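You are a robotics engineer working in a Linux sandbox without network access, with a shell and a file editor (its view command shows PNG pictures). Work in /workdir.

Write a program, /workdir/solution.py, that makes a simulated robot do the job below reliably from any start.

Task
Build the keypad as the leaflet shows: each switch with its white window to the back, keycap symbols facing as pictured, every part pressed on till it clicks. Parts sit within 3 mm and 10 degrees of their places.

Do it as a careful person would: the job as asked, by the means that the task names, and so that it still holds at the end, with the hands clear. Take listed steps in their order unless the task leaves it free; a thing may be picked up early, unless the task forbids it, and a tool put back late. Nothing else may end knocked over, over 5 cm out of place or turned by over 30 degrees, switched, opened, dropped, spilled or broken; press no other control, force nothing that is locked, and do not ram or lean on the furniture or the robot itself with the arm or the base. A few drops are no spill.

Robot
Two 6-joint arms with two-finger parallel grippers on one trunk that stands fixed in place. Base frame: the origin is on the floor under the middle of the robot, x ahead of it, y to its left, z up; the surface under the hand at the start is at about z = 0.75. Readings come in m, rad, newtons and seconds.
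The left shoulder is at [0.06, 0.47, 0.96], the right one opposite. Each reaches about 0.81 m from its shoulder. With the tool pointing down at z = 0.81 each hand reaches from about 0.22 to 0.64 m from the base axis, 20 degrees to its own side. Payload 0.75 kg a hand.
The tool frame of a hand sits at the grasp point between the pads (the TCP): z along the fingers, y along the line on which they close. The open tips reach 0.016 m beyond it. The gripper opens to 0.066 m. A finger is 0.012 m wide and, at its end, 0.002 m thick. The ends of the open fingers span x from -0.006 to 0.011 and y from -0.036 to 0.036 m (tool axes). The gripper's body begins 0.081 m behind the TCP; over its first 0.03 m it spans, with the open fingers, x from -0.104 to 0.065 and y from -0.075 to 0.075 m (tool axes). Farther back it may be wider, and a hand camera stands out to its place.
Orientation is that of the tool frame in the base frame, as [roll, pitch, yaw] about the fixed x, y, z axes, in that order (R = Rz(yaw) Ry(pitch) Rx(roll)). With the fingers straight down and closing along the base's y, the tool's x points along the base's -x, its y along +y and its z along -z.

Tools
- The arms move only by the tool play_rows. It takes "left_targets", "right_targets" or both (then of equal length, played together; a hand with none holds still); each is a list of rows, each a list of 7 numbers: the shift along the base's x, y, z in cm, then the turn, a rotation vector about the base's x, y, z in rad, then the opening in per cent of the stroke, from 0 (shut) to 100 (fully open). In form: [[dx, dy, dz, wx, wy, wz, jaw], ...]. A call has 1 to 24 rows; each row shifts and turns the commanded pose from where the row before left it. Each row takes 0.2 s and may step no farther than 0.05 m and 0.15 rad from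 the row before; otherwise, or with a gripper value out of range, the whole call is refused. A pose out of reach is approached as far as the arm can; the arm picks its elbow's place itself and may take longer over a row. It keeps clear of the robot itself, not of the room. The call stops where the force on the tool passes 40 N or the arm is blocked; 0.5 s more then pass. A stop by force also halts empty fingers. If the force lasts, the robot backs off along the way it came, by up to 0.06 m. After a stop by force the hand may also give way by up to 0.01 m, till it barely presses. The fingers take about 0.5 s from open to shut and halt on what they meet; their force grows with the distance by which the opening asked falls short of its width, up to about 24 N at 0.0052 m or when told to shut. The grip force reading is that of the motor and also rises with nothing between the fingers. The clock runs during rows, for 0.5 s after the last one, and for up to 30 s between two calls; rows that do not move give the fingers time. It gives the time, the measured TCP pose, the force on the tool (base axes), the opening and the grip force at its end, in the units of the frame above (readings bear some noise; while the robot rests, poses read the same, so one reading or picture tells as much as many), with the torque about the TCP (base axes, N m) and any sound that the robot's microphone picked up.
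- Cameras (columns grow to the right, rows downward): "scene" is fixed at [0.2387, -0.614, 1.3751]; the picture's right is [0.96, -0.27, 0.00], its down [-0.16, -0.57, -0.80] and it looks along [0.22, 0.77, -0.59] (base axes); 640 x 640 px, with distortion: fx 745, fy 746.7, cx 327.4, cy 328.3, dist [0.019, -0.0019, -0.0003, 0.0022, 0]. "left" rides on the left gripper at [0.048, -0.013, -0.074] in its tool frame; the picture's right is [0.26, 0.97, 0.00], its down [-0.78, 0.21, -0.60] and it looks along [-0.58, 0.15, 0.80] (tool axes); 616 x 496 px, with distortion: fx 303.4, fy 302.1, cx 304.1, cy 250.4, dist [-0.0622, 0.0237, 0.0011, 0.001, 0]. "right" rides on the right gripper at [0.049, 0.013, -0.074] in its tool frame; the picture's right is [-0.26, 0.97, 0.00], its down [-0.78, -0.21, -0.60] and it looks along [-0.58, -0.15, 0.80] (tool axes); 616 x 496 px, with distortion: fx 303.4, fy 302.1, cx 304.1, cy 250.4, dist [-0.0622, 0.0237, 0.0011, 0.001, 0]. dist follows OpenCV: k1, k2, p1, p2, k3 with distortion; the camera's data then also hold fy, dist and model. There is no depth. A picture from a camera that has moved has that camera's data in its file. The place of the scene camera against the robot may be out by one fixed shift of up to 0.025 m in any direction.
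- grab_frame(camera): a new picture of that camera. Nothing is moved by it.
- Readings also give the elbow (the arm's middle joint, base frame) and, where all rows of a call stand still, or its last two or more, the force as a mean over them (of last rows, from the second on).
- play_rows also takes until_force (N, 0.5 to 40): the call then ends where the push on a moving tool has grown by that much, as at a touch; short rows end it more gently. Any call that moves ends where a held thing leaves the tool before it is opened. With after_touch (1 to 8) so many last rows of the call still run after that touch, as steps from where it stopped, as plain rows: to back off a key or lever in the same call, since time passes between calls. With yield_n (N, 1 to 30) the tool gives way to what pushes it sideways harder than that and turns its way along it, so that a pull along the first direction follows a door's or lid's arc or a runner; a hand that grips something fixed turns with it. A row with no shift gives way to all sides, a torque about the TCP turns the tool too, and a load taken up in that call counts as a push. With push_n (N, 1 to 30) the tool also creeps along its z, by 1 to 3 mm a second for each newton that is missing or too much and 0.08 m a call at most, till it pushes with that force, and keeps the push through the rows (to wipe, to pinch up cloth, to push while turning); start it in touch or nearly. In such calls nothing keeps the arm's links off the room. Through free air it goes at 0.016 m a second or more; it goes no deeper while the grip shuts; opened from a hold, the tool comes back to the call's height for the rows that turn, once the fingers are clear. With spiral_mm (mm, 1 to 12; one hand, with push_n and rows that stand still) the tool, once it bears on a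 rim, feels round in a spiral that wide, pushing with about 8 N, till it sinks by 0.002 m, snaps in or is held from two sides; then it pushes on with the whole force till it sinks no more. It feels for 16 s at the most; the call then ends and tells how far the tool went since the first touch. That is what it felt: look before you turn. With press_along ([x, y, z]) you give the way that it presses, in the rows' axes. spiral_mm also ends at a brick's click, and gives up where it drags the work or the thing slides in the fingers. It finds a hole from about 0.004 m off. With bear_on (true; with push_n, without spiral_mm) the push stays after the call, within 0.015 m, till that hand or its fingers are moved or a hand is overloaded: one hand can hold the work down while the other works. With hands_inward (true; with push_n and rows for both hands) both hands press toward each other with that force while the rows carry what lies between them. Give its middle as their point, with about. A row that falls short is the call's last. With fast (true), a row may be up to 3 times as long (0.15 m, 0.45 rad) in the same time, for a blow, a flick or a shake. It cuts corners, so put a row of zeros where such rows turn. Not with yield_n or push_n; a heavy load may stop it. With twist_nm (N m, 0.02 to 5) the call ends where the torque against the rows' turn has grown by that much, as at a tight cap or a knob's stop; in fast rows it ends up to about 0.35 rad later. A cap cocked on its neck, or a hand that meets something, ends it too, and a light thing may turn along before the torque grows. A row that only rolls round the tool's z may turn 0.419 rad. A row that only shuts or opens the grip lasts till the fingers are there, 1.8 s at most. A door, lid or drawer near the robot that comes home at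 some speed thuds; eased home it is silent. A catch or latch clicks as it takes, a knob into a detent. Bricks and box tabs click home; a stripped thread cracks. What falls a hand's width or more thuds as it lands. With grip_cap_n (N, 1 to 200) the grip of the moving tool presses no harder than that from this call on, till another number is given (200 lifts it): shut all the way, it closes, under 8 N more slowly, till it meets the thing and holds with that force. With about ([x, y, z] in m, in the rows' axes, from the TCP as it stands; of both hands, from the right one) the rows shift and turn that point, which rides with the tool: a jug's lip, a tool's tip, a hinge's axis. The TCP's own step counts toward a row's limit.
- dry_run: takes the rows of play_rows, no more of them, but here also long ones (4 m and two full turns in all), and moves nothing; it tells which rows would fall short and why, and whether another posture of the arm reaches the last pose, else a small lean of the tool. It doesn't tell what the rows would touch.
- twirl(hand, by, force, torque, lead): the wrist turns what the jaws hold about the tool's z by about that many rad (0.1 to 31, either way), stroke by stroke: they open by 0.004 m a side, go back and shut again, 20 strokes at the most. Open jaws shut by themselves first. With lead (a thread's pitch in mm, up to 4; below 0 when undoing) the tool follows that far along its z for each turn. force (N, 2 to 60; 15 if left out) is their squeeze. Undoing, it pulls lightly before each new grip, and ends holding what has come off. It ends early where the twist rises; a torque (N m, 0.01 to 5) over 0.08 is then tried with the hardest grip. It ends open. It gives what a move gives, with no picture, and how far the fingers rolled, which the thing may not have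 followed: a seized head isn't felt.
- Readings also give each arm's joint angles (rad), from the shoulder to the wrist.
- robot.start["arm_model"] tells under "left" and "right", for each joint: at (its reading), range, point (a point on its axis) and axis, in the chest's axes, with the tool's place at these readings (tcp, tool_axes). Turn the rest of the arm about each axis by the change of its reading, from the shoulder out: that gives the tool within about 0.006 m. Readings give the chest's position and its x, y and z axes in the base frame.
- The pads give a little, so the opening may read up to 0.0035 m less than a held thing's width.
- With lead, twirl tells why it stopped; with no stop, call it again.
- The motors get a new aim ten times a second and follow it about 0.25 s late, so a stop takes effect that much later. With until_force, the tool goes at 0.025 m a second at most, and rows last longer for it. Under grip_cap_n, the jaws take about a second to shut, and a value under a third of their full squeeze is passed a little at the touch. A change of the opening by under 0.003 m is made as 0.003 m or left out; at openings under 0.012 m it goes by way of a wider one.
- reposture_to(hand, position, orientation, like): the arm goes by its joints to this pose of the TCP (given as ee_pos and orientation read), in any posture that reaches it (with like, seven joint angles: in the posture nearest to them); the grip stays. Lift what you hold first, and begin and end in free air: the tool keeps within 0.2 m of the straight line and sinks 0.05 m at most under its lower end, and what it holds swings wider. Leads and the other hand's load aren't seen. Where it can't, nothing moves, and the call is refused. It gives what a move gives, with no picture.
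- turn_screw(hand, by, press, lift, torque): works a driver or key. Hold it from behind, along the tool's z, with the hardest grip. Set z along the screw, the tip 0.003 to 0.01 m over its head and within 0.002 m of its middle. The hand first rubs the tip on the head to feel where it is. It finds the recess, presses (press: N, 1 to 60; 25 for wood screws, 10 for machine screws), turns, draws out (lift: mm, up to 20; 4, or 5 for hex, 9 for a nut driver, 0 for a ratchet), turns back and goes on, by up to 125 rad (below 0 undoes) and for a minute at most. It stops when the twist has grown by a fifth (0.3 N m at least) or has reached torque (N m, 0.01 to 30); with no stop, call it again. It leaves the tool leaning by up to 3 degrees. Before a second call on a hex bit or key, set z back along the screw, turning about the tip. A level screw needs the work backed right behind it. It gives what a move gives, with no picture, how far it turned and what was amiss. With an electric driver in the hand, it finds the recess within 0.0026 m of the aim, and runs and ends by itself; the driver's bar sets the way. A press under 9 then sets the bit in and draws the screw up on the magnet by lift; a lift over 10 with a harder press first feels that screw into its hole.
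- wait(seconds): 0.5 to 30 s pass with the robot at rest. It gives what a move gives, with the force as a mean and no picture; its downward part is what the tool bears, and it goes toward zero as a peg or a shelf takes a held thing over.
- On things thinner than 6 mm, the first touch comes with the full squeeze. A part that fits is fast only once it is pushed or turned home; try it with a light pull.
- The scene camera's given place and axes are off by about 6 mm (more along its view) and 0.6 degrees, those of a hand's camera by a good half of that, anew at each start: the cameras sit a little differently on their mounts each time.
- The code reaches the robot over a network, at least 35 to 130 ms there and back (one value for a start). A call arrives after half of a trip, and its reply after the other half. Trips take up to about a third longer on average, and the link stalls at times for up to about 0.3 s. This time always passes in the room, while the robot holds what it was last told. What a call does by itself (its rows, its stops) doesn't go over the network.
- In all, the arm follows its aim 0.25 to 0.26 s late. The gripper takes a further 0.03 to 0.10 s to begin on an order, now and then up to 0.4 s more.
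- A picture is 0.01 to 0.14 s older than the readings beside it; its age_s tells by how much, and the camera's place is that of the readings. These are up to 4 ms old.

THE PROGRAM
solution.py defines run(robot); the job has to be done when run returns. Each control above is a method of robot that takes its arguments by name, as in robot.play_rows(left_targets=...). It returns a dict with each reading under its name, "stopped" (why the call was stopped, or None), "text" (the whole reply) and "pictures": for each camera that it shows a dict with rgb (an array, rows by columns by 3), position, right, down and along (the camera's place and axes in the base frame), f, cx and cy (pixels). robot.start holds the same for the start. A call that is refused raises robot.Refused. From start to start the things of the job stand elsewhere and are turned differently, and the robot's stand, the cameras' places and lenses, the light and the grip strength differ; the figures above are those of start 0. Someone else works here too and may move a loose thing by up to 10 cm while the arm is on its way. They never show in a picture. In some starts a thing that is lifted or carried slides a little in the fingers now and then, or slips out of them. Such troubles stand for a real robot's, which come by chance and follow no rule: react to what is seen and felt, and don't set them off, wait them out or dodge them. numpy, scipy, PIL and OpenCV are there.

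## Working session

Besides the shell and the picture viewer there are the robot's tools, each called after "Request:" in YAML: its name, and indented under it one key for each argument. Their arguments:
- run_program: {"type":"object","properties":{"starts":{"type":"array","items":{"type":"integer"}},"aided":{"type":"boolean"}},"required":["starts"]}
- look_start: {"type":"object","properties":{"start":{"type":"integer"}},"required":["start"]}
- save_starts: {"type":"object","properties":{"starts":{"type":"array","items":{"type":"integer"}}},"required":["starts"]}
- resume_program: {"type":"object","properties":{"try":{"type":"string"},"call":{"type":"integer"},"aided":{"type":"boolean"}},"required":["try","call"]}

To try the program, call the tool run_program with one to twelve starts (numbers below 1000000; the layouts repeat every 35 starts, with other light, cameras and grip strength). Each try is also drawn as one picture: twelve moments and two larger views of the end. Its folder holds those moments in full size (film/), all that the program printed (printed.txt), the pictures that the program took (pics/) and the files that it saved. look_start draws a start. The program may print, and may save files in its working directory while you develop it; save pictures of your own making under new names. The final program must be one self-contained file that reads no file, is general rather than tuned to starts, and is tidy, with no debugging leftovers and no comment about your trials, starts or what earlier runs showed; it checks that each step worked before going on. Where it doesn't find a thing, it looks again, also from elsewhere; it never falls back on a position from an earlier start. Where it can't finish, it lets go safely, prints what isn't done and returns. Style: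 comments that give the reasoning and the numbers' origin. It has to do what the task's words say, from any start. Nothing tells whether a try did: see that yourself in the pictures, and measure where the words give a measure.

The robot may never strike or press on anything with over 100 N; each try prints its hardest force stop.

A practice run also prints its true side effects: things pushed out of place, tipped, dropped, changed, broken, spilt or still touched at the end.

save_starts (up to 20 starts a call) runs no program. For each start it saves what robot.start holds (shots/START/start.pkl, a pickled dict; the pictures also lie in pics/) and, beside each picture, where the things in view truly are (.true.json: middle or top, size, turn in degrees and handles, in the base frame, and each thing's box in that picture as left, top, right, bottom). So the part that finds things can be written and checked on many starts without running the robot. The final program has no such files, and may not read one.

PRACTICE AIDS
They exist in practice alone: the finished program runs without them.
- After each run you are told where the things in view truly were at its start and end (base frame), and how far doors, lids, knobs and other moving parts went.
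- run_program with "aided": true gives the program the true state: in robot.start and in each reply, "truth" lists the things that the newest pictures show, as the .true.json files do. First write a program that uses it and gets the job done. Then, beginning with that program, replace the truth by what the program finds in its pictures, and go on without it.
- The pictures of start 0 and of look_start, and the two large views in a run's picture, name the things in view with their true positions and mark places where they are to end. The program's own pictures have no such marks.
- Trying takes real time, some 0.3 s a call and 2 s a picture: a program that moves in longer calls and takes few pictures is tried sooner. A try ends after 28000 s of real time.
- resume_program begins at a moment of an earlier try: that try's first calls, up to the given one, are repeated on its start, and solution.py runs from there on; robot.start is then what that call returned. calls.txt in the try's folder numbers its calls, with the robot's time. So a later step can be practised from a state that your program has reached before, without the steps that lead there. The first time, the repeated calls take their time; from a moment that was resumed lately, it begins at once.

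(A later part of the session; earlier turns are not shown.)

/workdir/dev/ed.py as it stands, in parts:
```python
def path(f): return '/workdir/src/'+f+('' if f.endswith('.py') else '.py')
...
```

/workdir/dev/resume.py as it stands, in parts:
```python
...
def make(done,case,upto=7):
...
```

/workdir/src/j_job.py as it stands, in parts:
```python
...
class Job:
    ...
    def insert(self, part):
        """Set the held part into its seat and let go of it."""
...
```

Request:
run_program:
  starts: [178,179,180,181,182,183,184,185,186,187]

```text
start 178: the program ran to its end; ended at 443 s after 246 calls; force stops 5, the hardest at 46 N; side effects: none; picture: runs/052_start178/film.png
truly, at the start (base frame, m): keypad case middle [0.43, 0.06, 0.767], turned 125.0 degrees; blue key switch middle [0.274, 0.317, 0.759], turned -54.0 degrees; orange key switch middle [0.296, 0.163, 0.759], turned 126.0 degrees; purple key switch middle [0.509, 0.263, 0.759], turned -46.0 degrees; yellow keycap middle [0.469, -0.145, 0.755], turned 144.0 degrees; green keycap middle [0.512, 0.111, 0.755], turned 172.0 degrees; red keycap middle [0.305, 0.043, 0.755], turned 108.0 degrees; volume knob middle [0.408, 0.156, 0.758], turned 39.0 degrees; fuse middle [0.407, -0.253, 0.77], turned -90.0 degrees; preamp valve middle [0.477, -0.253, 0.789], turned -90.0 degrees; keycap rack middle [0.399, -0.07, 0.755], turned -90.0 degrees; fuse cap middle [0.407, -0.305, 0.78], turned -90.0 degrees; preamp valve middle [0.477, -0.305, 0.789], turned -90.0 degrees; power valve middle [0.549, -0.253, 0.8], turned -90.0 degrees; valve rack middle [0.477, -0.305, 0.76], turned -90.0 degrees; rectifier valve middle [0.549, -0.305, 0.804], turned -90.0 degrees
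truly, at the end (base frame, m): keypad case middle [0.339, 0.124, 0.767], turned 76.0 degrees; blue key switch middle [0.33, 0.087, 0.773], turned 76.0 degrees; orange key switch middle [0.297, 0.138, 0.758], turned 108.0 degrees; purple key switch middle [0.509, 0.263, 0.759], turned -46.0 degrees; yellow keycap middle [0.469, -0.145, 0.755], turned 144.0 degrees; green keycap middle [0.512, 0.111, 0.755], turned 172.0 degrees; red keycap middle [0.305, 0.043, 0.755], turned 108.0 degrees; volume knob middle [0.408, 0.156, 0.758], turned 39.0 degrees; red patch lead middle [0.335, 0.547, 0.754]; yellow power lead middle [0.233, 0.547, 0.752]; amplifier chassis middle [0.467, -0.59, 0.815], turned -90.0 degrees; pilot lamp lens middle [0.407, -0.357, 0.778], turned -90.0 degrees; jack plug middle [0.365, 0.639, 0.757], turned 0.0 degrees; fuse cap middle [0.407, -0.305, 0.78], turned -90.0 degrees; preamp valve middle [0.477, -0.305, 0.789], turned -90.0 degrees; pedalboard middle [0.47, 0.72, 0.797], turned -90.0 degrees
Setback: stopped in row 6 (left hand): the held thing left the tool; the commanded pose is now the measured one
Setback: the orange switch is no longer there
Setback: the orange switch lies otherwise than it seemed
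Setback: the orange switch lies otherwise than it seemed
Setback: stopped in row 4 (left hand): the force on the tool passed its limit at 42 N (the readings are from after the stop); the commanded pose is now the measured one
Setback: the orange switch lies otherwise than it seemed
Setback: stopped in row 5 (left hand): the force on the tool passed its limit at 46 N (the readings are from after the stop); the commanded pose is now the measured one
Setback: the orange switch lies otherwise than it seemed
Setback: stopped in row 3 (left hand): the force on the tool passed its limit at 46 N (the readings are from after the stop); the commanded pose is now the measured one
Setback: stopped in row 3 (left hand): the force on the tool passed its limit at 41 N (the readings are from after the stop); the commanded pose is now the measured one
Setback: stopped in row 6 (left hand): the force on the tool passed its limit at 44 N (the readings are from after the stop); the commanded pose is now the measured one
Setback: the orange switch lies otherwise than it seemed
Not done: orange switch, purple switch, yellow cap, green cap, red cap, knob

start 179: the program ran to its end; ended at 904 s after 584 calls; force stops 0; side effects: none; picture: runs/052_start179/film.png
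truly, at the start (base frame, m): keypad case middle [0.476, 0.043, 0.767], turned -66.0 degrees; blue key switch middle [0.557, -0.049, 0.759], turned -50.0 degrees; orange key switch middle [0.386, 0.129, 0.759], turned 112.0 degrees; purple key switch middle [0.429, 0.31, 0.759], turned 142.0 degrees; yellow keycap middle [0.4, 0.027, 0.755], turned -107.0 degrees; green keycap middle [0.598, -0.021, 0.755], turned 106.0 degrees; red keycap middle [0.371, -0.101, 0.755], turned -82.0 degrees; volume knob middle [0.557, 0.096, 0.758], turned 47.0 degrees; switch rack middle [0.499, 0.2, 0.755], turned -90.0 degrees; keycap rack middle [0.499, -0.12, 0.755], turned -90.0 degrees; fuse middle [0.507, -0.303, 0.77], turned -90.0 degrees; preamp valve middle [0.577, -0.303, 0.789], turned -90.0 degrees; preamp valve middle [0.577, -0.355, 0.789], turned -90.0 degrees; valve rack middle [0.577, -0.355, 0.76], turned -90.0 degrees; power valve middle [0.649, -0.303, 0.8], turned -90.0 degrees; rectifier valve middle [0.649, -0.355, 0.804], turned -90.0 degrees
truly, at the end (base frame, m): keypad case middle [0.371, 0.124, 0.767], turned 85.0 degrees; purple key switch middle [0.371, 0.124, 0.773], turned 86.0 degrees; yellow keycap middle [0.368, 0.086, 0.784], turned 85.0 degrees; green keycap middle [0.37, 0.105, 0.784], turned 85.0 degrees; red keycap middle [0.371, 0.124, 0.784], turned 85.0 degrees; volume knob middle [0.375, 0.16, 0.782], turned 160.0 degrees; yellow power lead middle [0.333, 0.497, 0.752]; red patch lead middle [0.435, 0.497, 0.754]; pilot lamp lens middle [0.507, -0.407, 0.778], turned -90.0 degrees; fuse cap middle [0.507, -0.355, 0.78], turned -90.0 degrees; preamp valve middle [0.577, -0.407, 0.789], turned -90.0 degrees; fuse middle [0.507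, -0.303, 0.77], turned -90.0 degrees; amplifier chassis middle [0.567, -0.64, 0.815], turned -90.0 degrees; pedalboard middle [0.57, 0.67, 0.797], turned -90.0 degrees; preamp valve middle [0.577, -0.355, 0.789], turned -90.0 degrees; valve rack middle [0.577, -0.355, 0.76], turned -90.0 degrees
Setback: stopped in row 14 (left hand): the held thing left the tool; the commanded pose is now the measured one
Setback: the purple switch is not seen to be home
Setback: a finger lands on something beside the purple switch
Setback: stopped in row 11 (left hand): the held thing left the tool; the commanded pose is now the measured one
The keypad is built.

start 180: the program ran to its end; ended at 537 s after 362 calls; force stops 0; side effects: none; picture: runs/052_start180/film.png
truly, at the start (base frame, m): keypad case middle [0.491, -0.114, 0.767], turned -17.0 degrees; blue key switch middle [0.4, 0.135, 0.759], turned 17.0 degrees; orange key switch middle [0.618, -0.082, 0.759], turned 81.0 degrees; purple key switch middle [0.36, -0.139, 0.759], turned 100.0 degrees; yellow keycap middle [0.338, -0.102, 0.755], turned 36.0 degrees; green keycap middle [0.29, -0.01, 0.755], turned -145.0 degrees; red keycap middle [0.51, -0.038, 0.755], turned -178.0 degrees; volume knob middle [0.35, -0.229, 0.758], turned -2.0 degrees; switch rack middle [0.499, 0.05, 0.755], turned -90.0 degrees; keycap rack middle [0.499, -0.27, 0.755], turned -90.0 degrees; yellow power lead middle [0.333, 0.347, 0.752]; fuse middle [0.507, -0.453, 0.77], turned -90.0 degrees; red patch lead middle [0.435, 0.347, 0.754]; preamp valve middle [0.577, -0.453, 0.789], turned -90.0 degrees; fuse cap middle [0.507, -0.505, 0.78], turned -90.0 degrees; power valve middle [0.649, -0.453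, 0.8], turned -90.0 degrees
truly, at the end (base frame, m): keypad case middle [0.354, -0.171, 0.767], turned -165.0 degrees; blue key switch middle [0.391, -0.161, 0.773], turned -166.0 degrees; orange key switch middle [0.373, -0.166, 0.773], turned -164.0 degrees; purple key switch middle [0.354, -0.171, 0.773], turned -165.0 degrees; yellow keycap middle [0.391, -0.161, 0.784], turned -165.0 degrees; green keycap middle [0.373, -0.166, 0.784], turned -165.0 degrees; red keycap middle [0.354, -0.171, 0.784], turned -165.0 degrees; volume knob middle [0.32, -0.18, 0.782], turned -34.0 degrees; jack plug middle [0.405, 0.439, 0.757], turned 0.0 degrees; yellow power lead middle [0.333, 0.347, 0.752]; fuse cap middle [0.507, -0.505, 0.78], turned -90.0 degrees; jack plug middle [0.465, 0.439, 0.757], turned 0.0 degrees; pilot lamp lens middle [0.507, -0.557, 0.778], turned -90.0 degrees; fuse middle [0.507, -0.453, 0.77], turned -90.0 degrees; red patch lead middle [0.435, 0.347, 0.754]; pedalboard middle [0.57, 0.52, 0.797], turned -90.0 degrees
The keypad is built.

start 181: the program ran to its end; ended at 572 s after 378 calls; force stops 0; side effects: none; picture: runs/052_start181/film.png
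truly, at the start (base frame, m): keypad case middle [0.432, 0.068, 0.767], turned 71.0 degrees; blue key switch middle [0.562, 0.142, 0.759], turned 41.0 degrees; orange key switch middle [0.348, 0.042, 0.759], turned -42.0 degrees; purple key switch middle [0.546, 0.319, 0.759], turned -31.0 degrees; yellow keycap middle [0.581, -0.113, 0.755], turned -151.0 degrees; green keycap middle [0.306, -0.021, 0.755], turned 167.0 degrees; red keycap middle [0.564, -0.042, 0.755], turned -100.0 degrees; volume knob middle [0.538, 0.043, 0.758], turned -92.0 degrees; keycap rack middle [0.449, -0.12, 0.755], turned -90.0 degrees; fuse middle [0.457, -0.303, 0.77], turned -90.0 degrees; switch rack middle [0.449, 0.2, 0.755], turned -90.0 degrees; fuse cap middle [0.457, -0.355, 0.78], turned -90.0 degrees; preamp valve middle [0.527, -0.303, 0.789], turned -90.0 degrees; preamp valve middle [0.527, -0.355, 0.789], turned -90.0 degrees; power valve middle [0.599, -0.303, 0.8], turned -90.0 degrees; valve rack middle [0.527, -0.355, 0.76], turned -90.0 degrees
truly, at the end (base frame, m): keypad case middle [0.288, 0.136, 0.767], turned -149.0 degrees; purple key switch middle [0.288, 0.136, 0.773], turned -149.0 degrees; yellow keycap middle [0.321, 0.156, 0.784], turned -148.0 degrees; green keycap middle [0.304, 0.146, 0.784], turned -150.0 degrees; red keycap middle [0.288, 0.136, 0.784], turned -149.0 degrees; volume knob middle [0.257, 0.117, 0.782], turned -178.0 degrees; yellow power lead middle [0.283, 0.497, 0.752]; red patch lead middle [0.385, 0.497, 0.754]; jack plug middle [0.355, 0.589, 0.757], turned 0.0 degrees; power plug middle [0.313, 0.612, 0.755], turned 0.0 degrees; fuse cap middle [0.457, -0.355, 0.78], turned -90.0 degrees; preamp valve middle [0.527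, -0.407, 0.789], turned -90.0 degrees; pedalboard middle [0.52, 0.67, 0.797], turned -90.0 degrees; amplifier chassis middle [0.517, -0.64, 0.815], turned -90.0 degrees; preamp valve middle [0.527, -0.355, 0.789], turned -90.0 degrees; fuse middle [0.457, -0.303, 0.77], turned -90.0 degrees
The keypad is built.

start 182: the program ran to its end; ended at 1458 s after 967 calls; force stops 0; side effects: none; picture: runs/052_start182/film.png
truly, at the start (base frame, m): keypad case middle [0.444, 0.088, 0.767], turned -19.0 degrees; blue key switch middle [0.279, 0.114, 0.759], turned -115.0 degrees; orange key switch middle [0.237, 0.126, 0.759], turned 78.0 degrees; purple key switch middle [0.494, 0.231, 0.759], turned -40.0 degrees; yellow keycap middle [0.43, -0.105, 0.764], turned -121.0 degrees; green keycap middle [0.347, 0.119, 0.755], turned 22.0 degrees; red keycap middle [0.477, -0.019, 0.764], turned 112.0 degrees; volume knob middle [0.288, 0.053, 0.758], turned -121.0 degrees; switch rack middle [0.399, 0.25, 0.755], turned -90.0 degrees; keycap rack middle [0.434, -0.056, 0.755], turned -82.0 degrees; leaflet middle [0.636, 0.056, 0.883], turned -92.0 degrees; fuse middle [0.407, -0.253, 0.77], turned -90.0 degrees; preamp valve middle [0.477, -0.253, 0.789], turned -90.0 degrees; fuse cap middle [0.407, -0.305, 0.78], turned -90.0 degrees; preamp valve middle [0.477, -0.305, 0.789], turned -90.0 degrees; power valve middle [0.549, -0.253, 0.8], turned -90.0 degrees
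truly, at the end (base frame, m): keypad case middle [0.299, -0.065, 0.767], turned -96.0 degrees; purple key switch middle [0.299, -0.065, 0.773], turned -96.0 degrees; yellow keycap middle [0.303, -0.027, 0.784], turned -96.0 degrees; green keycap middle [0.301, -0.046, 0.784], turned -96.0 degrees; red keycap middle [0.299, -0.065, 0.784], turned -96.0 degrees; volume knob middle [0.295, -0.101, 0.782], turned 24.0 degrees; red patch lead middle [0.335, 0.547, 0.754]; yellow power lead middle [0.233, 0.547, 0.752]; pilot lamp lens middle [0.407, -0.357, 0.778], turned -90.0 degrees; amplifier chassis middle [0.467, -0.59, 0.815], turned -90.0 degrees; preamp valve middle [0.477, -0.357, 0.789], turned -90.0 degrees; fuse cap middle [0.407, -0.305, 0.78], turned -90.0 degrees; preamp valve middle [0.477, -0.305, 0.789], turned -90.0 degrees; power valve middle [0.549, -0.357, 0.8], turned -90.0 degrees; pedalboard middle [0.47, 0.72, 0.797], turned -90.0 degrees; fuse middle [0.407, -0.253, 0.77], turned -90.0 degrees
Setback: the blue switch does not come to hand
Setback: a finger lands on something beside the blue switch
Setback: the blue switch is no longer there
Setback: the blue switch does not come to hand
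Setback: stopped in row 4 (right hand): the held thing left the tool; the commanded pose is now the measured one
The keypad is built.

start 183: the program ran to its end; ended at 856 s after 531 calls; force stops 0; side effects: none; picture: runs/052_start183/film.png
truly, at the start (base frame, m): keypad case middle [0.482, 0.019, 0.767], turned -56.0 degrees; blue key switch middle [0.46, -0.089, 0.759], turned 22.0 degrees; orange key switch middle [0.336, 0.247, 0.759], turned -166.0 degrees; purple key switch middle [0.47, 0.257, 0.758], turned -15.0 degrees; yellow keycap middle [0.508, -0.159, 0.764], turned 62.0 degrees; green keycap middle [0.372, -0.092, 0.755], turned -93.0 degrees; red keycap middle [0.497, -0.246, 0.755], turned -167.0 degrees; volume knob middle [0.548, -0.085, 0.758], turned 118.0 degrees; keycap rack middle [0.449, -0.17, 0.755], turned -90.0 degrees; switch rack middle [0.482, 0.196, 0.755], turned -95.0 degrees; preamp valve middle [0.527, -0.353, 0.789], turned -90.0 degrees; yellow power lead middle [0.283, 0.447, 0.752]; red patch lead middle [0.385, 0.447, 0.754]; power valve middle [0.599, -0.353, 0.8], turned -90.0 degrees; valve rack middle [0.527, -0.405, 0.76], turned -90.0 degrees; rectifier valve middle [0.599, -0.405, 0.804], turned -90.0 degrees
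truly, at the end (base frame, m): keypad case middle [0.283, -0.043, 0.767], turned 148.0 degrees; blue key switch middle [0.316, -0.062, 0.773], turned 148.0 degrees; orange key switch middle [0.3, -0.052, 0.773], turned 148.0 degrees; purple key switch middle [0.283, -0.043, 0.773], turned 148.0 degrees; yellow keycap middle [0.316, -0.062, 0.784], turned 149.0 degrees; green keycap middle [0.3, -0.052, 0.784], turned 149.0 degrees; red keycap middle [0.283, -0.043, 0.784], turned 148.0 degrees; volume knob middle [0.253, -0.024, 0.782], turned 26.0 degrees; pilot lamp lens middle [0.457, -0.457, 0.778], turned -90.0 degrees; fuse cap middle [0.457, -0.405, 0.78], turned -90.0 degrees; preamp valve middle [0.527, -0.457, 0.789], turned -90.0 degrees; fuse middle [0.457, -0.353, 0.77], turned -90.0 degrees; pedalboard middle [0.52, 0.62, 0.797], turned -90.0 degrees; preamp valve middle [0.527, -0.405, 0.789], turned -90.0 degrees; preamp valve middle [0.527, -0.353, 0.789], turned -90.0 degrees; valve rack middle [0.527, -0.405, 0.76], turned -90.0 degrees
Setback: the case is no longer there
Setback: the purple switch lies otherwise than it seemed
Setback: the purple switch lies otherwise than it seemed
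The keypad is built.

start 184: the program ran to its end; ended at 797 s after 533 calls; force stops 0; side effects: none; picture: runs/052_start184/film.png
truly, at the start (base frame, m): keypad case middle [0.509, 0.14, 0.767], turned -90.0 degrees; blue key switch middle [0.589, 0.007, 0.759], turned 91.0 degrees; orange key switch middle [0.577, 0.194, 0.759], turned -173.0 degrees; purple key switch middle [0.616, 0.059, 0.759], turned -38.0 degrees; yellow keycap middle [0.389, 0.106, 0.755], turned 157.0 degrees; green keycap middle [0.609, 0.114, 0.755], turned 125.0 degrees; red keycap middle [0.386, -0.068, 0.76], turned 48.0 degrees; volume knob middle [0.604, -0.073, 0.758], turned 93.0 degrees; keycap rack middle [0.451, -0.006, 0.755], turned -83.0 degrees; fuse middle [0.507, -0.203, 0.77], turned -90.0 degrees; switch rack middle [0.499, 0.3, 0.755], turned -90.0 degrees; fuse cap middle [0.507, -0.255, 0.78], turned -90.0 degrees; preamp valve middle [0.577, -0.203, 0.789], turned -90.0 degrees; preamp valve middle [0.577, -0.255, 0.789], turned -90.0 degrees; valve rack middle [0.577, -0.255, 0.76], turned -90.0 degrees; power valve middle [0.649, -0.203, 0.8], turned -90.0 degrees
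truly, at the end (base frame, m): keypad case middle [0.351, 0.187, 0.767], turned -140.0 degrees; purple key switch middle [0.351, 0.187, 0.773], turned -140.0 degrees; yellow keycap middle [0.38, 0.212, 0.784], turned -140.0 degrees; green keycap middle [0.365, 0.2, 0.784], turned -140.0 degrees; red keycap middle [0.351, 0.187, 0.784], turned -139.0 degrees; volume knob middle [0.323, 0.164, 0.782], turned -32.0 degrees; yellow power lead middle [0.333, 0.597, 0.752]; red patch lead middle [0.435, 0.597, 0.754]; jack plug middle [0.405, 0.689, 0.757], turned 0.0 degrees; power plug middle [0.303, 0.712, 0.755], turned 0.0 degrees; power plug middle [0.363, 0.712, 0.755], turned 0.0 degrees; jack plug middle [0.465, 0.689, 0.757], turned 0.0 degrees; amplifier chassis middle [0.567, -0.54, 0.815], turned -90.0 degrees; switch rack middle [0.499, 0.3, 0.755], turned -90.0 degrees; pedalboard middle [0.57, 0.77, 0.797], turned -90.0 degrees; fuse middle [0.507, -0.203, 0.77], turned -90.0 degrees
Setback: the blue switch was not gripped
Setback: the blue switch lies otherwise than it seemed
The keypad is built.

start 185: the program ran to its end; ended at 485 s after 339 calls; force stops 0; side effects: none; picture: runs/052_start185/film.png
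truly, at the start (base frame, m): keypad case middle [0.459, 0.04, 0.767], turned -90.0 degrees; blue key switch middle [0.4, 0.116, 0.759], turned -114.0 degrees; orange key switch middle [0.348, 0.117, 0.759], turned -79.0 degrees; purple key switch middle [0.452, 0.292, 0.759], turned -18.0 degrees; yellow keycap middle [0.562, 0.143, 0.755], turned -61.0 degrees; green keycap middle [0.388, 0.042, 0.755], turned 15.0 degrees; red keycap middle [0.273, -0.01, 0.755], turned 132.0 degrees; volume knob middle [0.549, 0.015, 0.758], turned 11.0 degrees; switch rack middle [0.449, 0.2, 0.755], turned -90.0 degrees; red patch lead middle [0.385, 0.497, 0.754]; yellow power lead middle [0.283, 0.497, 0.752]; keycap rack middle [0.449, -0.12, 0.755], turned -90.0 degrees; leaflet middle [0.705, 0.055, 0.883], turned -94.0 degrees; jack plug middle [0.415, 0.589, 0.757], turned 0.0 degrees; jack plug middle [0.355, 0.589, 0.757], turned 0.0 degrees; preamp valve middle [0.527, -0.303, 0.789], turned -90.0 degrees
truly, at the end (base frame, m): keypad case middle [0.259, 0.121, 0.767], turned 94.0 degrees; purple key switch middle [0.259, 0.122, 0.773], turned 94.0 degrees; yellow keycap middle [0.262, 0.084, 0.784], turned 95.0 degrees; green keycap middle [0.261, 0.103, 0.784], turned 94.0 degrees; red keycap middle [0.259, 0.122, 0.784], turned 94.0 degrees; volume knob middle [0.257, 0.157, 0.782], turned 159.0 degrees; yellow power lead middle [0.283, 0.497, 0.752]; red patch lead middle [0.385, 0.497, 0.754]; pilot lamp lens middle [0.457, -0.407, 0.778], turned -90.0 degrees; fuse cap middle [0.457, -0.355, 0.78], turned -90.0 degrees; preamp valve middle [0.527, -0.407, 0.789], turned -90.0 degrees; amplifier chassis middle [0.517, -0.64, 0.815], turned -90.0 degrees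; preamp valve middle [0.527, -0.355, 0.789], turned -90.0 degrees; fuse middle [0.457, -0.303, 0.77], turned -90.0 degrees; pedalboard middle [0.52, 0.67, 0.797], turned -90.0 degrees; valve rack middle [0.527, -0.355, 0.76], turned -90.0 degrees
The keypad is built.

start 186: the program ran to its end; ended at 673 s after 482 calls; force stops 1, the hardest at 44 N; side effects: none; picture: runs/052_start186/film.png
truly, at the start (base frame, m): keypad case middle [0.379, 0.077, 0.767], turned -112.0 degrees; blue key switch middle [0.45, 0.281, 0.759], turned -142.0 degrees; orange key switch middle [0.498, 0.168, 0.759], turned -173.0 degrees; purple key switch middle [0.281, 0.081, 0.759], turned -7.0 degrees; yellow keycap middle [0.27, -0.104, 0.755], turned 26.0 degrees; green keycap middle [0.397, 0.293, 0.764], turned 5.0 degrees; red keycap middle [0.348, -0.134, 0.762], turned 40.0 degrees; volume knob middle [0.357, -0.064, 0.767], turned 178.0 degrees; keycap rack middle [0.395, -0.084, 0.755], turned -96.0 degrees; fuse middle [0.407, -0.253, 0.77], turned -90.0 degrees; preamp valve middle [0.477, -0.253, 0.789], turned -90.0 degrees; switch rack middle [0.333, 0.276, 0.755], turned -65.0 degrees; fuse cap middle [0.407, -0.305, 0.78], turned -90.0 degrees; preamp valve middle [0.477, -0.305, 0.789], turned -90.0 degrees; power valve middle [0.549, -0.253, 0.8], turned -90.0 degrees; pilot lamp lens middle [0.407, -0.357, 0.778], turned -90.0 degrees
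truly, at the end (base frame, m): keypad case middle [0.375, 0.081, 0.767], turned -112.0 degrees; yellow keycap middle [0.389, 0.117, 0.784], turned -112.0 degrees; green keycap middle [0.382, 0.099, 0.784], turned -112.0 degrees; red keycap middle [0.375, 0.081, 0.784], turned -112.0 degrees; volume knob middle [0.361, 0.048, 0.782], turned -6.0 degrees; red patch lead middle [0.335, 0.547, 0.754]; yellow power lead middle [0.233, 0.547, 0.752]; pilot lamp lens middle [0.407, -0.357, 0.778], turned -90.0 degrees; amplifier chassis middle [0.467, -0.59, 0.815], turned -90.0 degrees; preamp valve middle [0.477, -0.357, 0.789], turned -90.0 degrees; fuse cap middle [0.407, -0.305, 0.78], turned -90.0 degrees; switch rack middle [0.333, 0.276, 0.755], turned -65.0 degrees; preamp valve middle [0.477, -0.305, 0.789], turned -90.0 degrees; pedalboard middle [0.47, 0.72, 0.797], turned -90.0 degrees; power valve middle [0.549, -0.357, 0.8], turned -90.0 degrees; fuse middle [0.407, -0.253, 0.77], turned -90.0 degrees
Setback: stopped in row 2 (left hand): the force on the tool passed its limit at 44 N (the readings are from after the stop); the commanded pose is now the measured one
Setback: a finger lands on something beside the orange switch
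The keypad is built.

start 187: the program ran to its end; ended at 738 s after 475 calls; force stops 0; side effects: none; picture: runs/052_start187/film.png
truly, at the start (base frame, m): keypad case middle [0.412, 0.095, 0.767], turned 126.0 degrees; blue key switch middle [0.485, 0.338, 0.759], turned -172.0 degrees; orange key switch middle [0.392, -0.014, 0.759], turned -151.0 degrees; purple key switch middle [0.609, 0.058, 0.759], turned -116.0 degrees; yellow keycap middle [0.327, -0.074, 0.755], turned -91.0 degrees; green keycap middle [0.506, 0.158, 0.755], turned 162.0 degrees; red keycap middle [0.485, -0.146, 0.755], turned 159.0 degrees; volume knob middle [0.588, 0.158, 0.758], turned -150.0 degrees; switch rack middle [0.499, 0.25, 0.755], turned -90.0 degrees; keycap rack middle [0.499, -0.07, 0.755], turned -90.0 degrees; fuse middle [0.507, -0.253, 0.77], turned -90.0 degrees; fuse cap middle [0.507, -0.305, 0.78], turned -90.0 degrees; preamp valve middle [0.577, -0.253, 0.789], turned -90.0 degrees; pilot lamp lens middle [0.507, -0.357, 0.778], turned -90.0 degrees; preamp valve middle [0.577, -0.305, 0.789], turned -90.0 degrees; valve rack middle [0.577, -0.305, 0.76], turned -90.0 degrees
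truly, at the end (base frame, m): keypad case middle [0.323, 0.207, 0.767], turned -136.0 degrees; yellow keycap middle [0.35, 0.233, 0.784], turned -136.0 degrees; green keycap middle [0.336, 0.22, 0.784], turned -135.0 degrees; red keycap middle [0.323, 0.207, 0.784], turned -136.0 degrees; volume knob middle [0.297, 0.182, 0.782], turned -28.0 degrees; yellow power lead middle [0.333, 0.547, 0.752]; red patch lead middle [0.435, 0.547, 0.754]; pilot lamp lens middle [0.507, -0.357, 0.778], turned -90.0 degrees; amplifier chassis middle [0.567, -0.59, 0.815], turned -90.0 degrees; fuse cap middle [0.507, -0.305, 0.78], turned -90.0 degrees; preamp valve middle [0.577, -0.357, 0.789], turned -90.0 degrees; pedalboard middle [0.57, 0.72, 0.797], turned -90.0 degrees; fuse middle [0.507, -0.253, 0.77], turned -90.0 degrees; preamp valve middle [0.577, -0.305, 0.789], turned -90.0 degrees; switch rack middle [0.499, 0.25, 0.755], turned -90.0 degrees; valve rack middle [0.577, -0.305, 0.76], turned -90.0 degrees
Setback: the blue switch is no longer there
The keypad is built.
```

```bash
cd /workdir; cat dev/sheet.py; ls runs/052_start178/pics/*.png | sed 's/.*\///; s/.png//' | tr '\n' ' '; python dev/sheet.py 052_start178 130 400 7 260
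```

```text
"""sheet.py RUN a b [cols] [width]: the program's own pictures numbered a..b -> /tmp/s.png"""
import sys,glob,cv2,numpy as np,json,os
run,a,b=sys.argv[1],int(sys.argv[2]),int(sys.argv[3]); cols=int(sys.argv[4]) if len(sys.argv)>4 else 4; w=int(sys.argv[5]) if len(sys.argv)>5 else 400
fs=sorted((int(os.path.basename(f).split('_')[0]),f) for f in glob.glob(f'/workdir/runs/{run}*/pics/*.png'))
ims=[]
for n,f in fs:
    if a<=n<=b:
        im=cv2.imread(f); im=cv2.resize(np.clip(im*(110/max(im.mean(),60))**.7,0,255).astype('uint8'),(w,w*496//616),interpolation=cv2.INTER_AREA); p=json.load(open(f[:-4]+'.json'))['position']
        cv2.putText(im,f"{os.path.basename(f)[:-4]} {np.round(p,2)}",(3,14),0,.45,(0,255,255),1); ims.append(im)
ims+=[ims[0]*0]*(-len(ims)%cols)
cv2.imwrite('/tmp/s.png',np.vstack([np.hstack(ims[i:i+cols]) for i in range(0,len(ims),cols)])); print(len(ims))
000_left 000_right 000_scene 004_left 006_left 009_left 011_left 013_left 017_right 020_right 022_right 024_right 027_right 030_right 037_left 040_left 042_left 045_left 061_left 063_left 066_left 068_left 083_left 085_left 089_left 094_left 104_left 106_left 108_left 111_left 113_left 133_left 135_left 139_left 141_left 147_left 149_left 153_left 158_left 161_left 164_left 168_left 173_left 176_left 179_left 181_left 189_left 191_left 194_left 199_left 201_left 205_left 207_left 209_left 218_left 220_left 223_left 229_left 231_left 235_left 237_left 239_left 246_left 249_left 251_left 253_left 261_left 264_left 266_left 268_left 275_left 277_left 280_left 42
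```

View /tmp/s.png

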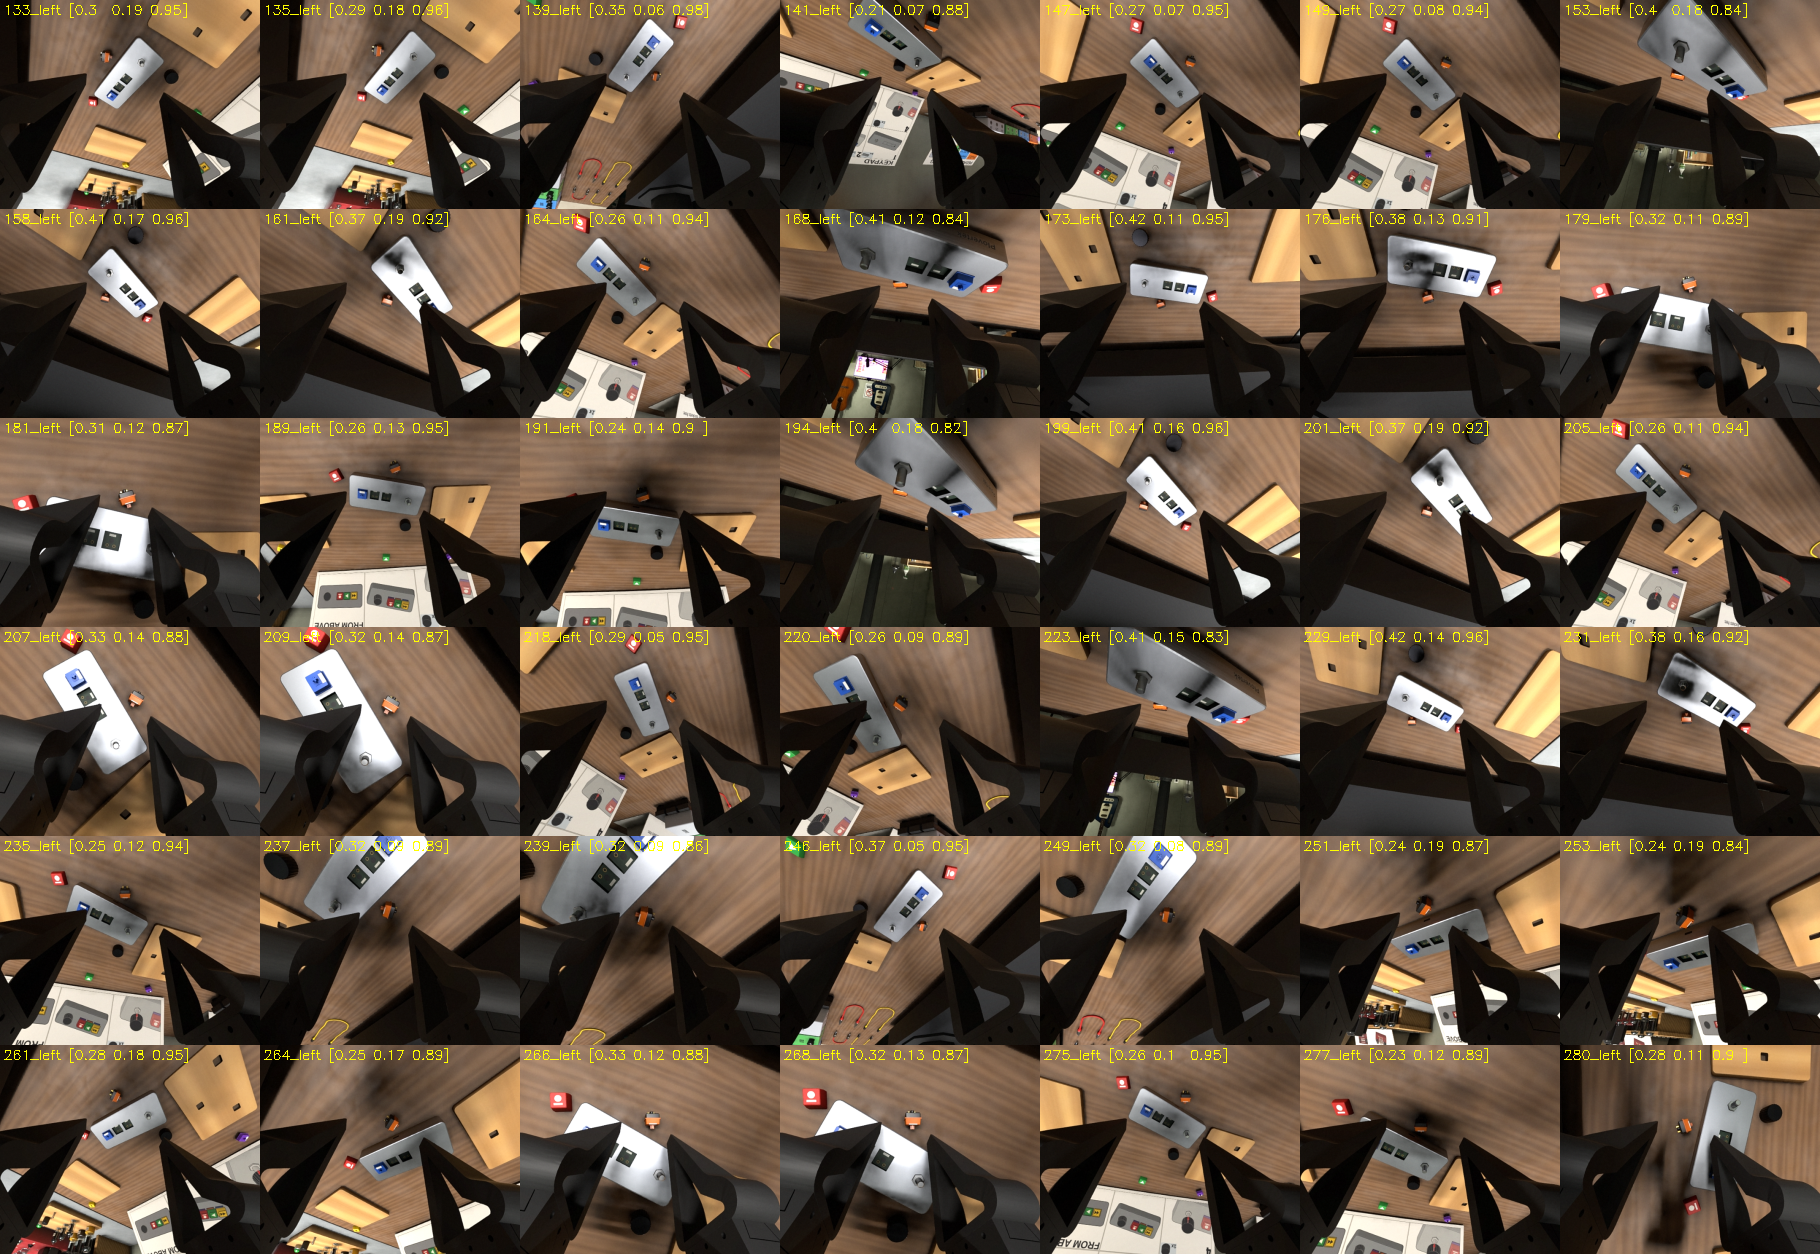

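```bash
cd /workdir && cat > dev/callof.py <<'E'
"""callof.py RUN pic...: the call that took each picture."""
import glob,os,sys
run=sys.argv[1]
calls=[int(l.split()[0]) for l in open(f'/workdir/runs/{run}/calls.txt') if 'grab_frame' in l]
pics=[p for p in sorted(int(os.path.basename(f).split('_')[0]) for f in glob.glob(f'/workdir/runs/{run}/pics/*.png')) if p]
m=dict(zip(pics,calls)); print({k:m.get(int(k)) for k in sys.argv[2:]})
E
python dev/callof.py 052_start178 113 133 135; cat > solution.py <<'E'
import sys; sys.path.insert(0,'/workdir/dev'); import resume
run=resume.make(1,(0.339,0.124,76),2)
E
cat src/b_arm.py
```

```text
{'113': 92, '133': 110, '135': 112}
from a_geometry import *  #DEV
# -------------------------------------------------------------------- arms

# Link lengths, from robot.start["arm_model"] turned back to zero readings.
UPPER_ARM = np.array([0.05955, 0.0, 0.3])
FOREARM = 0.3
WRIST_TO_TCP = 0.1998
STROKE = 0.066
# A joint rests short of its aim by its sag, and by a band of friction on the
# side it came from (rad, measured with slow sweeps of each joint).
SAG = np.array([0, -20, -8, 0, 2, 0]) * 1e-3
BAND = np.array([3.5, 9, 4.5, 1, 1.5, 2]) * 1e-3
# Stiffness of shoulder and elbow (N m/rad): motor torque against aim error.
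SHOULDER_STIFFNESS, ELBOW_STIFFNESS = 140.0, 370.0


class Blocked(Exception):
    """A move cannot be made, or met something on its way."""


class Arm:
    """One arm, steered joint by joint so that sag and friction can be allowed for."""

    def __init__(self, robot, side):
        self.robot, self.side = robot, side
        self.sign = 1 if side == "left" else -1
        self.shoulder = np.array([0.06, 0.47 * self.sign, 0.96])
        self.jaw = 100.0
        self.clicked = False
        self.take(robot.start)
        self.aim = self.q + SAG

    def forward(self, q):
        upper = rot_z(-self.sign * q[0]) @ rot_y(q[1])
        fore = upper @ rot_y(q[2])
        R = fore @ rot_z(-self.sign * q[3]) @ rot_y(q[4]) @ rot_z(-self.sign * q[5])
        return Pose(self.shoulder + upper @ UPPER_ARM + fore[:, 2] * FOREARM
                    + R[:, 2] * WRIST_TO_TCP, R)

    def joints(self, pose):
        """Elbow-up solution; a pose out of reach gives a straight arm."""
        wrist = pose.p - WRIST_TO_TCP * pose.R[:, 2] - self.shoulder
        heading = np.arctan2(wrist[1], wrist[0])
        upper, crank = norm(UPPER_ARM), np.arctan2(UPPER_ARM[0], UPPER_ARM[2])
        bend = np.arccos(np.clip((wrist @ wrist - upper ** 2 - FOREARM ** 2)
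                                 / (2 * upper * FOREARM), -1, 1))
        rise = (np.arctan2(norm(wrist[:2]), wrist[2])
                - np.arctan2(FOREARM * np.sin(bend), upper + FOREARM * np.cos(bend)))
        M = (rot_z(heading) @ rot_y(rise + bend)).T @ pose.R
        return np.array([-self.sign * heading, rise - crank, bend + crank,
                         -self.sign * np.arctan2(M[1, 2], M[0, 2]),
                         np.arccos(np.clip(M[2, 2], -1, 1)),
                         -self.sign * np.arctan2(M[2, 1], -M[2, 0])])

    @staticmethod
    def slack(q):
        """How far (rad) the posture is from a straight elbow or wrist, or a joint's end."""
        return min(q[2] - 0.38, 2.6 - q[2], q[4] - 0.2, 2.15 - q[4], 3.0 - abs(q[5]),
                   1.9 - abs(q[3]), 1.2 - q[1], 2.0 - abs(q[0]))

    def take(self, reply):
        turn = Rotation.from_euler("xyz", reply[self.side + "_orientation"])
        self.read = Pose(reply[self.side + "_ee_pos"], turn.as_matrix())
        self.q = self.joints(self.read)
        self.width = reply[self.side + "_grip_width"]
        self.force = np.array(reply[self.side + "_force"])

    def play(self, aims):
        """Send joint aims, one a row; longer steps are split to fit the row limits."""
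        while aims:
            rows, served, before, last = [], [], self.aim, self.forward(self.aim)
            for i, aim in enumerate(aims):
                pose = self.forward(aim)
                step = pose.minus(last)
                count = int(max(norm(step[:3]) / 0.048, norm(step[3:]) / 0.148)) + 1
                if rows and len(rows) + count > 24:
                    break
                rows += [np.r_[step[:3] * 100 / count, step[3:] / count, self.jaw].tolist()] * count
                served += [i + 1] * count
                last, self.aim = pose, np.array(aim)
            try:
                reply = self.robot.play_rows(**{self.side + "_targets": rows})
            except self.robot.Refused as refusal:
                self.aim = before
                raise Blocked(str(refusal)) from refusal
            self.take(reply)
            if hasattr(self, "trace"): self.trace(rows, reply)  #DEV
            self.listen(reply)
            # A stop, or a row out of reach, ends the call and leaves the aim where the arm is.
            short = re.search(r"out of reach.*?row (\d+)", reply["text"])
            if short or reply["stopped"]:
                self.aim = self.q + SAG
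            if reply["stopped"]:
                raise Blocked(reply["stopped"])
            aims = aims[served[int(short[1]) - 1 if short else -1]:]

    def route(self, start, goal, stride):
        """Postures from start to goal: an arc about the shoulder, with the wrist
        rolled the way round that keeps it inside its range."""
        def coordinates(q):
            pose = self.forward(q)
            arm = pose.p - self.shoulder
            lean = swing(-UP, pose.R[:, 2])
            yaw = Pose(R=rot(-lean) @ pose.R @ DOWN).yaw
            near = self.sign * (q[5] + q[3] * np.cos(q[4]) - q[0])
            return np.r_[np.arctan2(arm[1], arm[0]), norm(arm[:2]), arm[2], lean,
                         near + wrap(yaw - near)]

        a, b = coordinates(start), coordinates(goal)
        length = norm([(b[0] - a[0]) * max(a[1], b[1]), b[1] - a[1], b[2] - a[2]])
        count = int(max(length / stride, norm(b[3:] - a[3:]) / 0.135)) + 1
        path = []
        for t in np.arange(1, count + 1) / count:
            c = a + t * (b - a)
            place = self.shoulder + [c[1] * np.cos(c[0]), c[1] * np.sin(c[0]), c[2]]
            path.append(self.joints(Pose(place, rot(c[3:6]) @ rot_z(c[6]) @ DOWN)))
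        return path

    def move(self, *poses, stride=0.03, jaw=None, free=True):
        """Go through poses as the motors read them. A free move also corrects the
        aim by what was missed; one that may end in contact must not."""
        aims, here = [], self.q
        for pose in poses:
            goal = self.joints(pose)
            if self.slack(goal) < -0.06 and norm(pose.p - self.read.p) > 0.05:
                raise Blocked("out of reach")
            path = self.route(here, goal, stride)
            for i, q in enumerate(path):
                ahead = q - (path[i - 3] if i >= 3 else here)
                aims.append(q + SAG + BAND * np.clip(ahead / 0.002, -1, 1))
            here = goal
        if jaw is not None:
            self.jaw = min(100.0, 100 * jaw / STROKE)
        # After a long step the arm needs one more row to come to rest.
        self.play(aims + aims[-1:] * (stride > 0.02))
        if free:
            # Aims scatter by about 2.5 mrad, so half of a small miss is chance.
            miss = np.clip(self.q - here, -0.02, 0.02)
            self.aim += miss - np.clip(miss / 2, -0.0025, 0.0025)

    def bears(self):
        """Whether the tool leans on something; friction alone reads up to about 10 N."""
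        return self.force[2] > 14

    def listen(self, reply):
        sounds = [line for line in reply["text"].splitlines() if line.startswith("heard")]
        self.clicked |= any("snap" in sound or "click" in sound for sound in sounds)

    def grip(self, opening):
        self.jaw = min(100.0, 100 * opening / STROKE)
        self.play([self.aim] * 2)

    def load(self, newtons):
        """The change of aim that presses straight down; shifting the aim down
        instead would tip the stiff wrist and drag the work sideways."""
        arm = norm((self.read.p - self.shoulder)[:2])
        elbow = (rot_y(self.q[1]) @ UPPER_ARM)[0]
        return newtons * np.array([0, arm / SHOULDER_STIFFNESS,
                                   (arm - elbow) / ELBOW_STIFFNESS, 0, 0, 0])
```

Request:
resume_program:
  try: "052_start178"
  call: 110
  aided: true

```text
start 178: the program ran to its end; ended at 974 s after 443 calls; force stops 1, the hardest at 44 N; side effects: none; picture: runs/053_start178/film.png
truly, at the start (base frame, m): keypad case middle [0.43, 0.06, 0.767], turned 125.0 degrees; blue key switch middle [0.274, 0.317, 0.759], turned -54.0 degrees; orange key switch middle [0.296, 0.163, 0.759], turned 126.0 degrees; purple key switch middle [0.509, 0.263, 0.759], turned -46.0 degrees; yellow keycap middle [0.469, -0.145, 0.755], turned 144.0 degrees; green keycap middle [0.512, 0.111, 0.755], turned 172.0 degrees; red keycap middle [0.305, 0.043, 0.755], turned 108.0 degrees; volume knob middle [0.408, 0.156, 0.758], turned 39.0 degrees; fuse middle [0.407, -0.253, 0.77], turned -90.0 degrees; preamp valve middle [0.477, -0.253, 0.789], turned -90.0 degrees; keycap rack middle [0.399, -0.07, 0.755], turned -90.0 degrees; fuse cap middle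 [0.407, -0.305, 0.78], turned -90.0 degrees; preamp valve middle [0.477, -0.305, 0.789], turned -90.0 degrees; power valve middle [0.549, -0.253, 0.8], turned -90.0 degrees; valve rack middle [0.477, -0.305, 0.76], turned -90.0 degrees; rectifier valve middle [0.549, -0.305, 0.804], turned -90.0 degrees
truly, at the end (base frame, m): keypad case middle [0.339, 0.123, 0.767], turned 77.0 degrees; blue key switch middle [0.331, 0.086, 0.773], turned 78.0 degrees; purple key switch middle [0.509, 0.263, 0.759], turned -46.0 degrees; yellow keycap middle [0.469, -0.145, 0.755], turned 144.0 degrees; green keycap middle [0.512, 0.111, 0.755], turned 172.0 degrees; red keycap middle [0.305, 0.043, 0.755], turned 108.0 degrees; volume knob middle [0.408, 0.156, 0.758], turned 39.0 degrees; red patch lead middle [0.335, 0.547, 0.754]; yellow power lead middle [0.233, 0.547, 0.752]; jack plug middle [0.365, 0.639, 0.757], turned 0.0 degrees; amplifier chassis middle [0.467, -0.59, 0.815], turned -90.0 degrees; pilot lamp lens middle [0.407, -0.357, 0.778], turned -90.0 degrees; fuse cap middle [0.407, -0.305, 0.78], turned -90.0 degrees; pedalboard middle [0.47, 0.72, 0.797], turned -90.0 degrees; switch rack middle [0.399, 0.25, 0.755], turned -90.0 degrees; fuse middle [0.407, -0.253, 0.77], turned -90.0 degrees
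Setback: the orange switch lies otherwise than it seemed
Setback: the orange switch lies otherwise than it seemed
Setback: the orange switch lies otherwise than it seemed
Setback: the orange switch lies otherwise than it seemed
Setback: the orange switch lies otherwise than it seemed
Setback: stopped in row 5 (left hand): the force on the tool passed its limit at 44 N (the readings are from after the stop); the commanded pose is now the measured one
Setback: a finger lands on something beside the orange switch
Setback: the orange switch was not gripped
Setback: the orange switch is not to be seen
Setback: the orange switch is not to be seen
Setback: the orange switch is not to be seen
Setback: the orange switch is not to be seen
Not done: orange switch
```

```bash
cd /workdir && grep -v "survey\|calibr\|level" runs/053_start178/out.txt | cut -c1-150 | head -64; grep -n -B4 "passed its limit" runs/053_start178/trace.txt | cut -c1-210 | head -8
```

```text
218s v10 spot case 0.64 [342.2 110.  770.6] y77 T4 ERR [  3.2 -13.   -1.4] y-0 T0
231s v11 spot case 0.68 [348.5 128.9 771.1] y75 T5 ERR [ 9.5  5.9 -0.9] y-2 T0
231s v11 builder [0.  7.9]
241s v12 spot case 0.65 [339.3 123.1 771.9] y75 T0 ERR [ 0.3  0.1 -0.1] y-2 T0
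244s v13 spot orange switch 1.53 [306.4 140.5 765. ] y-76 T149 ERR [9.4 2.5 7. ] y176 T90
244s v13 ferry orange switch 13.2 left y-16/l42 -> [430. 370. 750.] y180/l-27
249s v14 lost orange switch 0.75
249s v14 track orange switch 2.19 [291.4 125.7 755.8] y105 T89 ERR [ -5.6 -12.3  -2.2] y-3 T90
249s v14 SETBACK the orange switch lies otherwise than it seemed
256s v15 spot case 0.67 [339.2 122.4 771.7] y75 T0 ERR [ 0.2 -0.6 -0.3] y-2 T0
259s v16 spot orange switch 1.84 [306.3 139.9 766.3] y-74 T148 ERR [9.3 1.9 8.3] y178 T90
259s v16 ferry orange switch 15.0 left y15/l42 -> [430. 360. 750.] y30/l-27
265s v17 lost orange switch 0.79
265s v17 track orange switch 2.16 [296.6 126.1 757. ] y103 T85 ERR [ -0.4 -11.9  -1. ] y-5 T90
265s v17 SETBACK the orange switch lies otherwise than it seemed
272s v18 spot case 0.64 [339.1 122.9 771.8] y75 T0 ERR [ 0.1 -0.1 -0.2] y-2 T0
274s v19 spot orange switch 2.04 [297.1 137.7 757.4] y-76 T101 ERR [ 0.1 -0.3 -0.6] y176 T90
274s v19 ferry orange switch 10.7 left y-165/l42 -> [430. 390. 750.] y-150/l-35
283s v20 lost orange switch -1.47
283s v20 track orange switch 1.82 [262.2 138.2 751.9] y-169 T50 ERR [-34.8   0.2  -6.1] y83 T90
283s v20 SETBACK the orange switch lies otherwise than it seemed
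290s v21 spot case 0.76 [337.2 122.4 773.2] y75 T1 ERR [-1.8 -0.6  1.2] y-2 T0
293s v22 spot orange switch 1.62 [295.3 135.7 761.4] y104 T99 ERR [-1.7 -2.3  3.4] y-4 T90
293s v22 ferry orange switch 12.3 left y-164/l42 -> [430. 360. 750.] y-30/l-35
296s v23 lost orange switch -1.14
296s v23 track orange switch 2.42 [317.4 151.7 774.1] y124 T61 ERR [20.4 13.7 16.1] y16 T90
296s v23 SETBACK the orange switch lies otherwise than it seemed
304s v24 spot case 0.75 [337.2 122.5 772.8] y76 T1 ERR [-1.8 -0.5  0.8] y-1 T0
307s v25 spot orange switch 0.95 [298.1 139.6 759.4] y-152 T35 ERR [1.1 1.6 1.4] y100 T90
316s v26 spot orange switch 1.62 [297.5 139.7 758.9] y-163 T82 ERR [0.5 1.7 0.9] y89 T90
316s v26 ferry orange switch 11.1 left y166/l35 -> [430. 360. 750.] y-30/l-35
324s v27 lost orange switch -0.66
324s v27 track orange switch 2.02 [319.3 137.6 775. ] y-109 T79 ERR [22.3 -0.4 17. ] y143 T90
324s v27 SETBACK the orange switch lies otherwise than it seemed
332s v28 spot case 0.76 [337.2 122.9 773.3] y76 T1 ERR [-1.8 -0.1  1.3] y-1 T0
334s v29 spot orange switch 1.47 [295.8 138.3 762.1] y-164 T96 ERR [-1.2  0.3  4.1] y88 T90
334s v29 ferry orange switch 13.7 left y28/l-35 -> [430. 360. 750.] y60/l42
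344s v30 track orange switch 1.57 [288.3 146.2 761.1] y107 T102 ERR [-8.7  8.2  3.1] y-1 T90
346s v31 track orange switch 1.7 [288.7 145.4 761. ] y106 T101 ERR [-8.3  7.4  3. ] y-2 T90
349s v31 SETBACK stopped in row 5 (left hand): the force on the tool passed its limit at 44 N (the readings are from after the stop); the commanded po
355s v32 spot case 0.7 [338.8 123.3 772.5] y75 T1 ERR [-0.2  0.3  0.5] y-2 T0
358s v33 spot orange switch 1.65 [297.  138.5 760.6] y15 T82 ERR [-0.   0.5  2.6] y-93 T90
358s v33 ferry orange switch 13.2 left y-15/l-35 -> [430. 360. 750.] y60/l35
362s v34 track orange switch 1.68 [297.9 144.8 761.8] y19 T94 ERR [0.9 6.8 3.8] y-89 T90
364s v35 track orange switch 1.72 [297.8 145.  761. ] y109 T93 ERR [0.8 7.  3. ] y1 T90
366s v35 SETBACK a finger lands on something beside the orange switch
372s v36 spot case 0.67 [338.9 122.6 771.6] y75 T0 ERR [-0.1 -0.4 -0.4] y-2 T0
375s v37 spot orange switch 1.87 [297.6 137.4 757.3] y14 T94 ERR [ 0.6 -0.6 -0.7] y-94 T90
375s v37 ferry orange switch 14.7 left y89/l-15 -> [430. 360. 750.] y60/l35
380s v38 track orange switch 1.87 [290.3 138.4 761.6] y-72 T92 ERR [-6.7  0.4  3.6] y180 T90
381s v39 track orange switch 1.81 [290.4 137.5 760.5] y17 T93 ERR [-6.6 -0.5  2.5] y-91 T90
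385s v39 gripped orange switch 0.0 [-2.4  1.8  3.3]
385s v39 SETBACK the orange switch was not gripped
391s v40 spot case 0.67 [338.1 124.3 772.1] y75 T1 ERR [-0.9  1.3  0.1] y-2 T0
394s v41 spot orange switch 0.0 none
401s v42 spot orange switch 0.0 none
477s v63 spot orange switch 0.0 none
484s v64 spot orange switch 0.0 none
527s v75 spot orange switch 0.0 none
534s v76 spot orange switch 0.0 none
534s v76 SETBACK the orange switch is not to be seen
551s v77 spot case 0.64 [338.6 123.1 771.6] y75 T0 ERR [-0.4  0.1 -0.4] y-2 T0
627s v98 spot orange switch 0.0 none
634s v99 spot orange switch 0.0 none
102-344s v30 track orange switch 1.57 [288.3 146.2 761.1] y107 T102 ERR [-8.7  8.2  3.1] y-1 T90
103-   # l 3 [-19.6   0.6 -21.1] -> [299.  149.4 777.1] F [ 5.7  1.2 11.2] w 42.5 aim-q [ 12.7  -2.3   4.4   0.5 -11.4  -5.3]   
104-346s v31 track orange switch 1.7 [288.7 145.4 761. ] y106 T101 ERR [-8.3  7.4  3. ] y-2 T90
105-   # l 5 [ -9.7  -5.  -15.8] -> [300.7 145.9 776.8] F [ 5.8  9.5 33.4] w 29.0 aim-q [ 32.7  25.    3.4  -4.6 -21.    1.3]   
106:   # l 5 [-6.3 -1.4 -9.1] -> [300.2 145.9 777. ] F [-2.6  2.7  1.4] w 30.4 aim-q [ 33.3  24.1   3.8  -9.1 -24.3   7.2] stopped in row 5 (left hand): the force on the tool passed its limit at 44 N (th  
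107:349s v31 SETBACK stopped in row 5 (left hand): the force on the tool passed its limit at 44 N (the readings are from after the stop); the commanded pose is now the measured one
```

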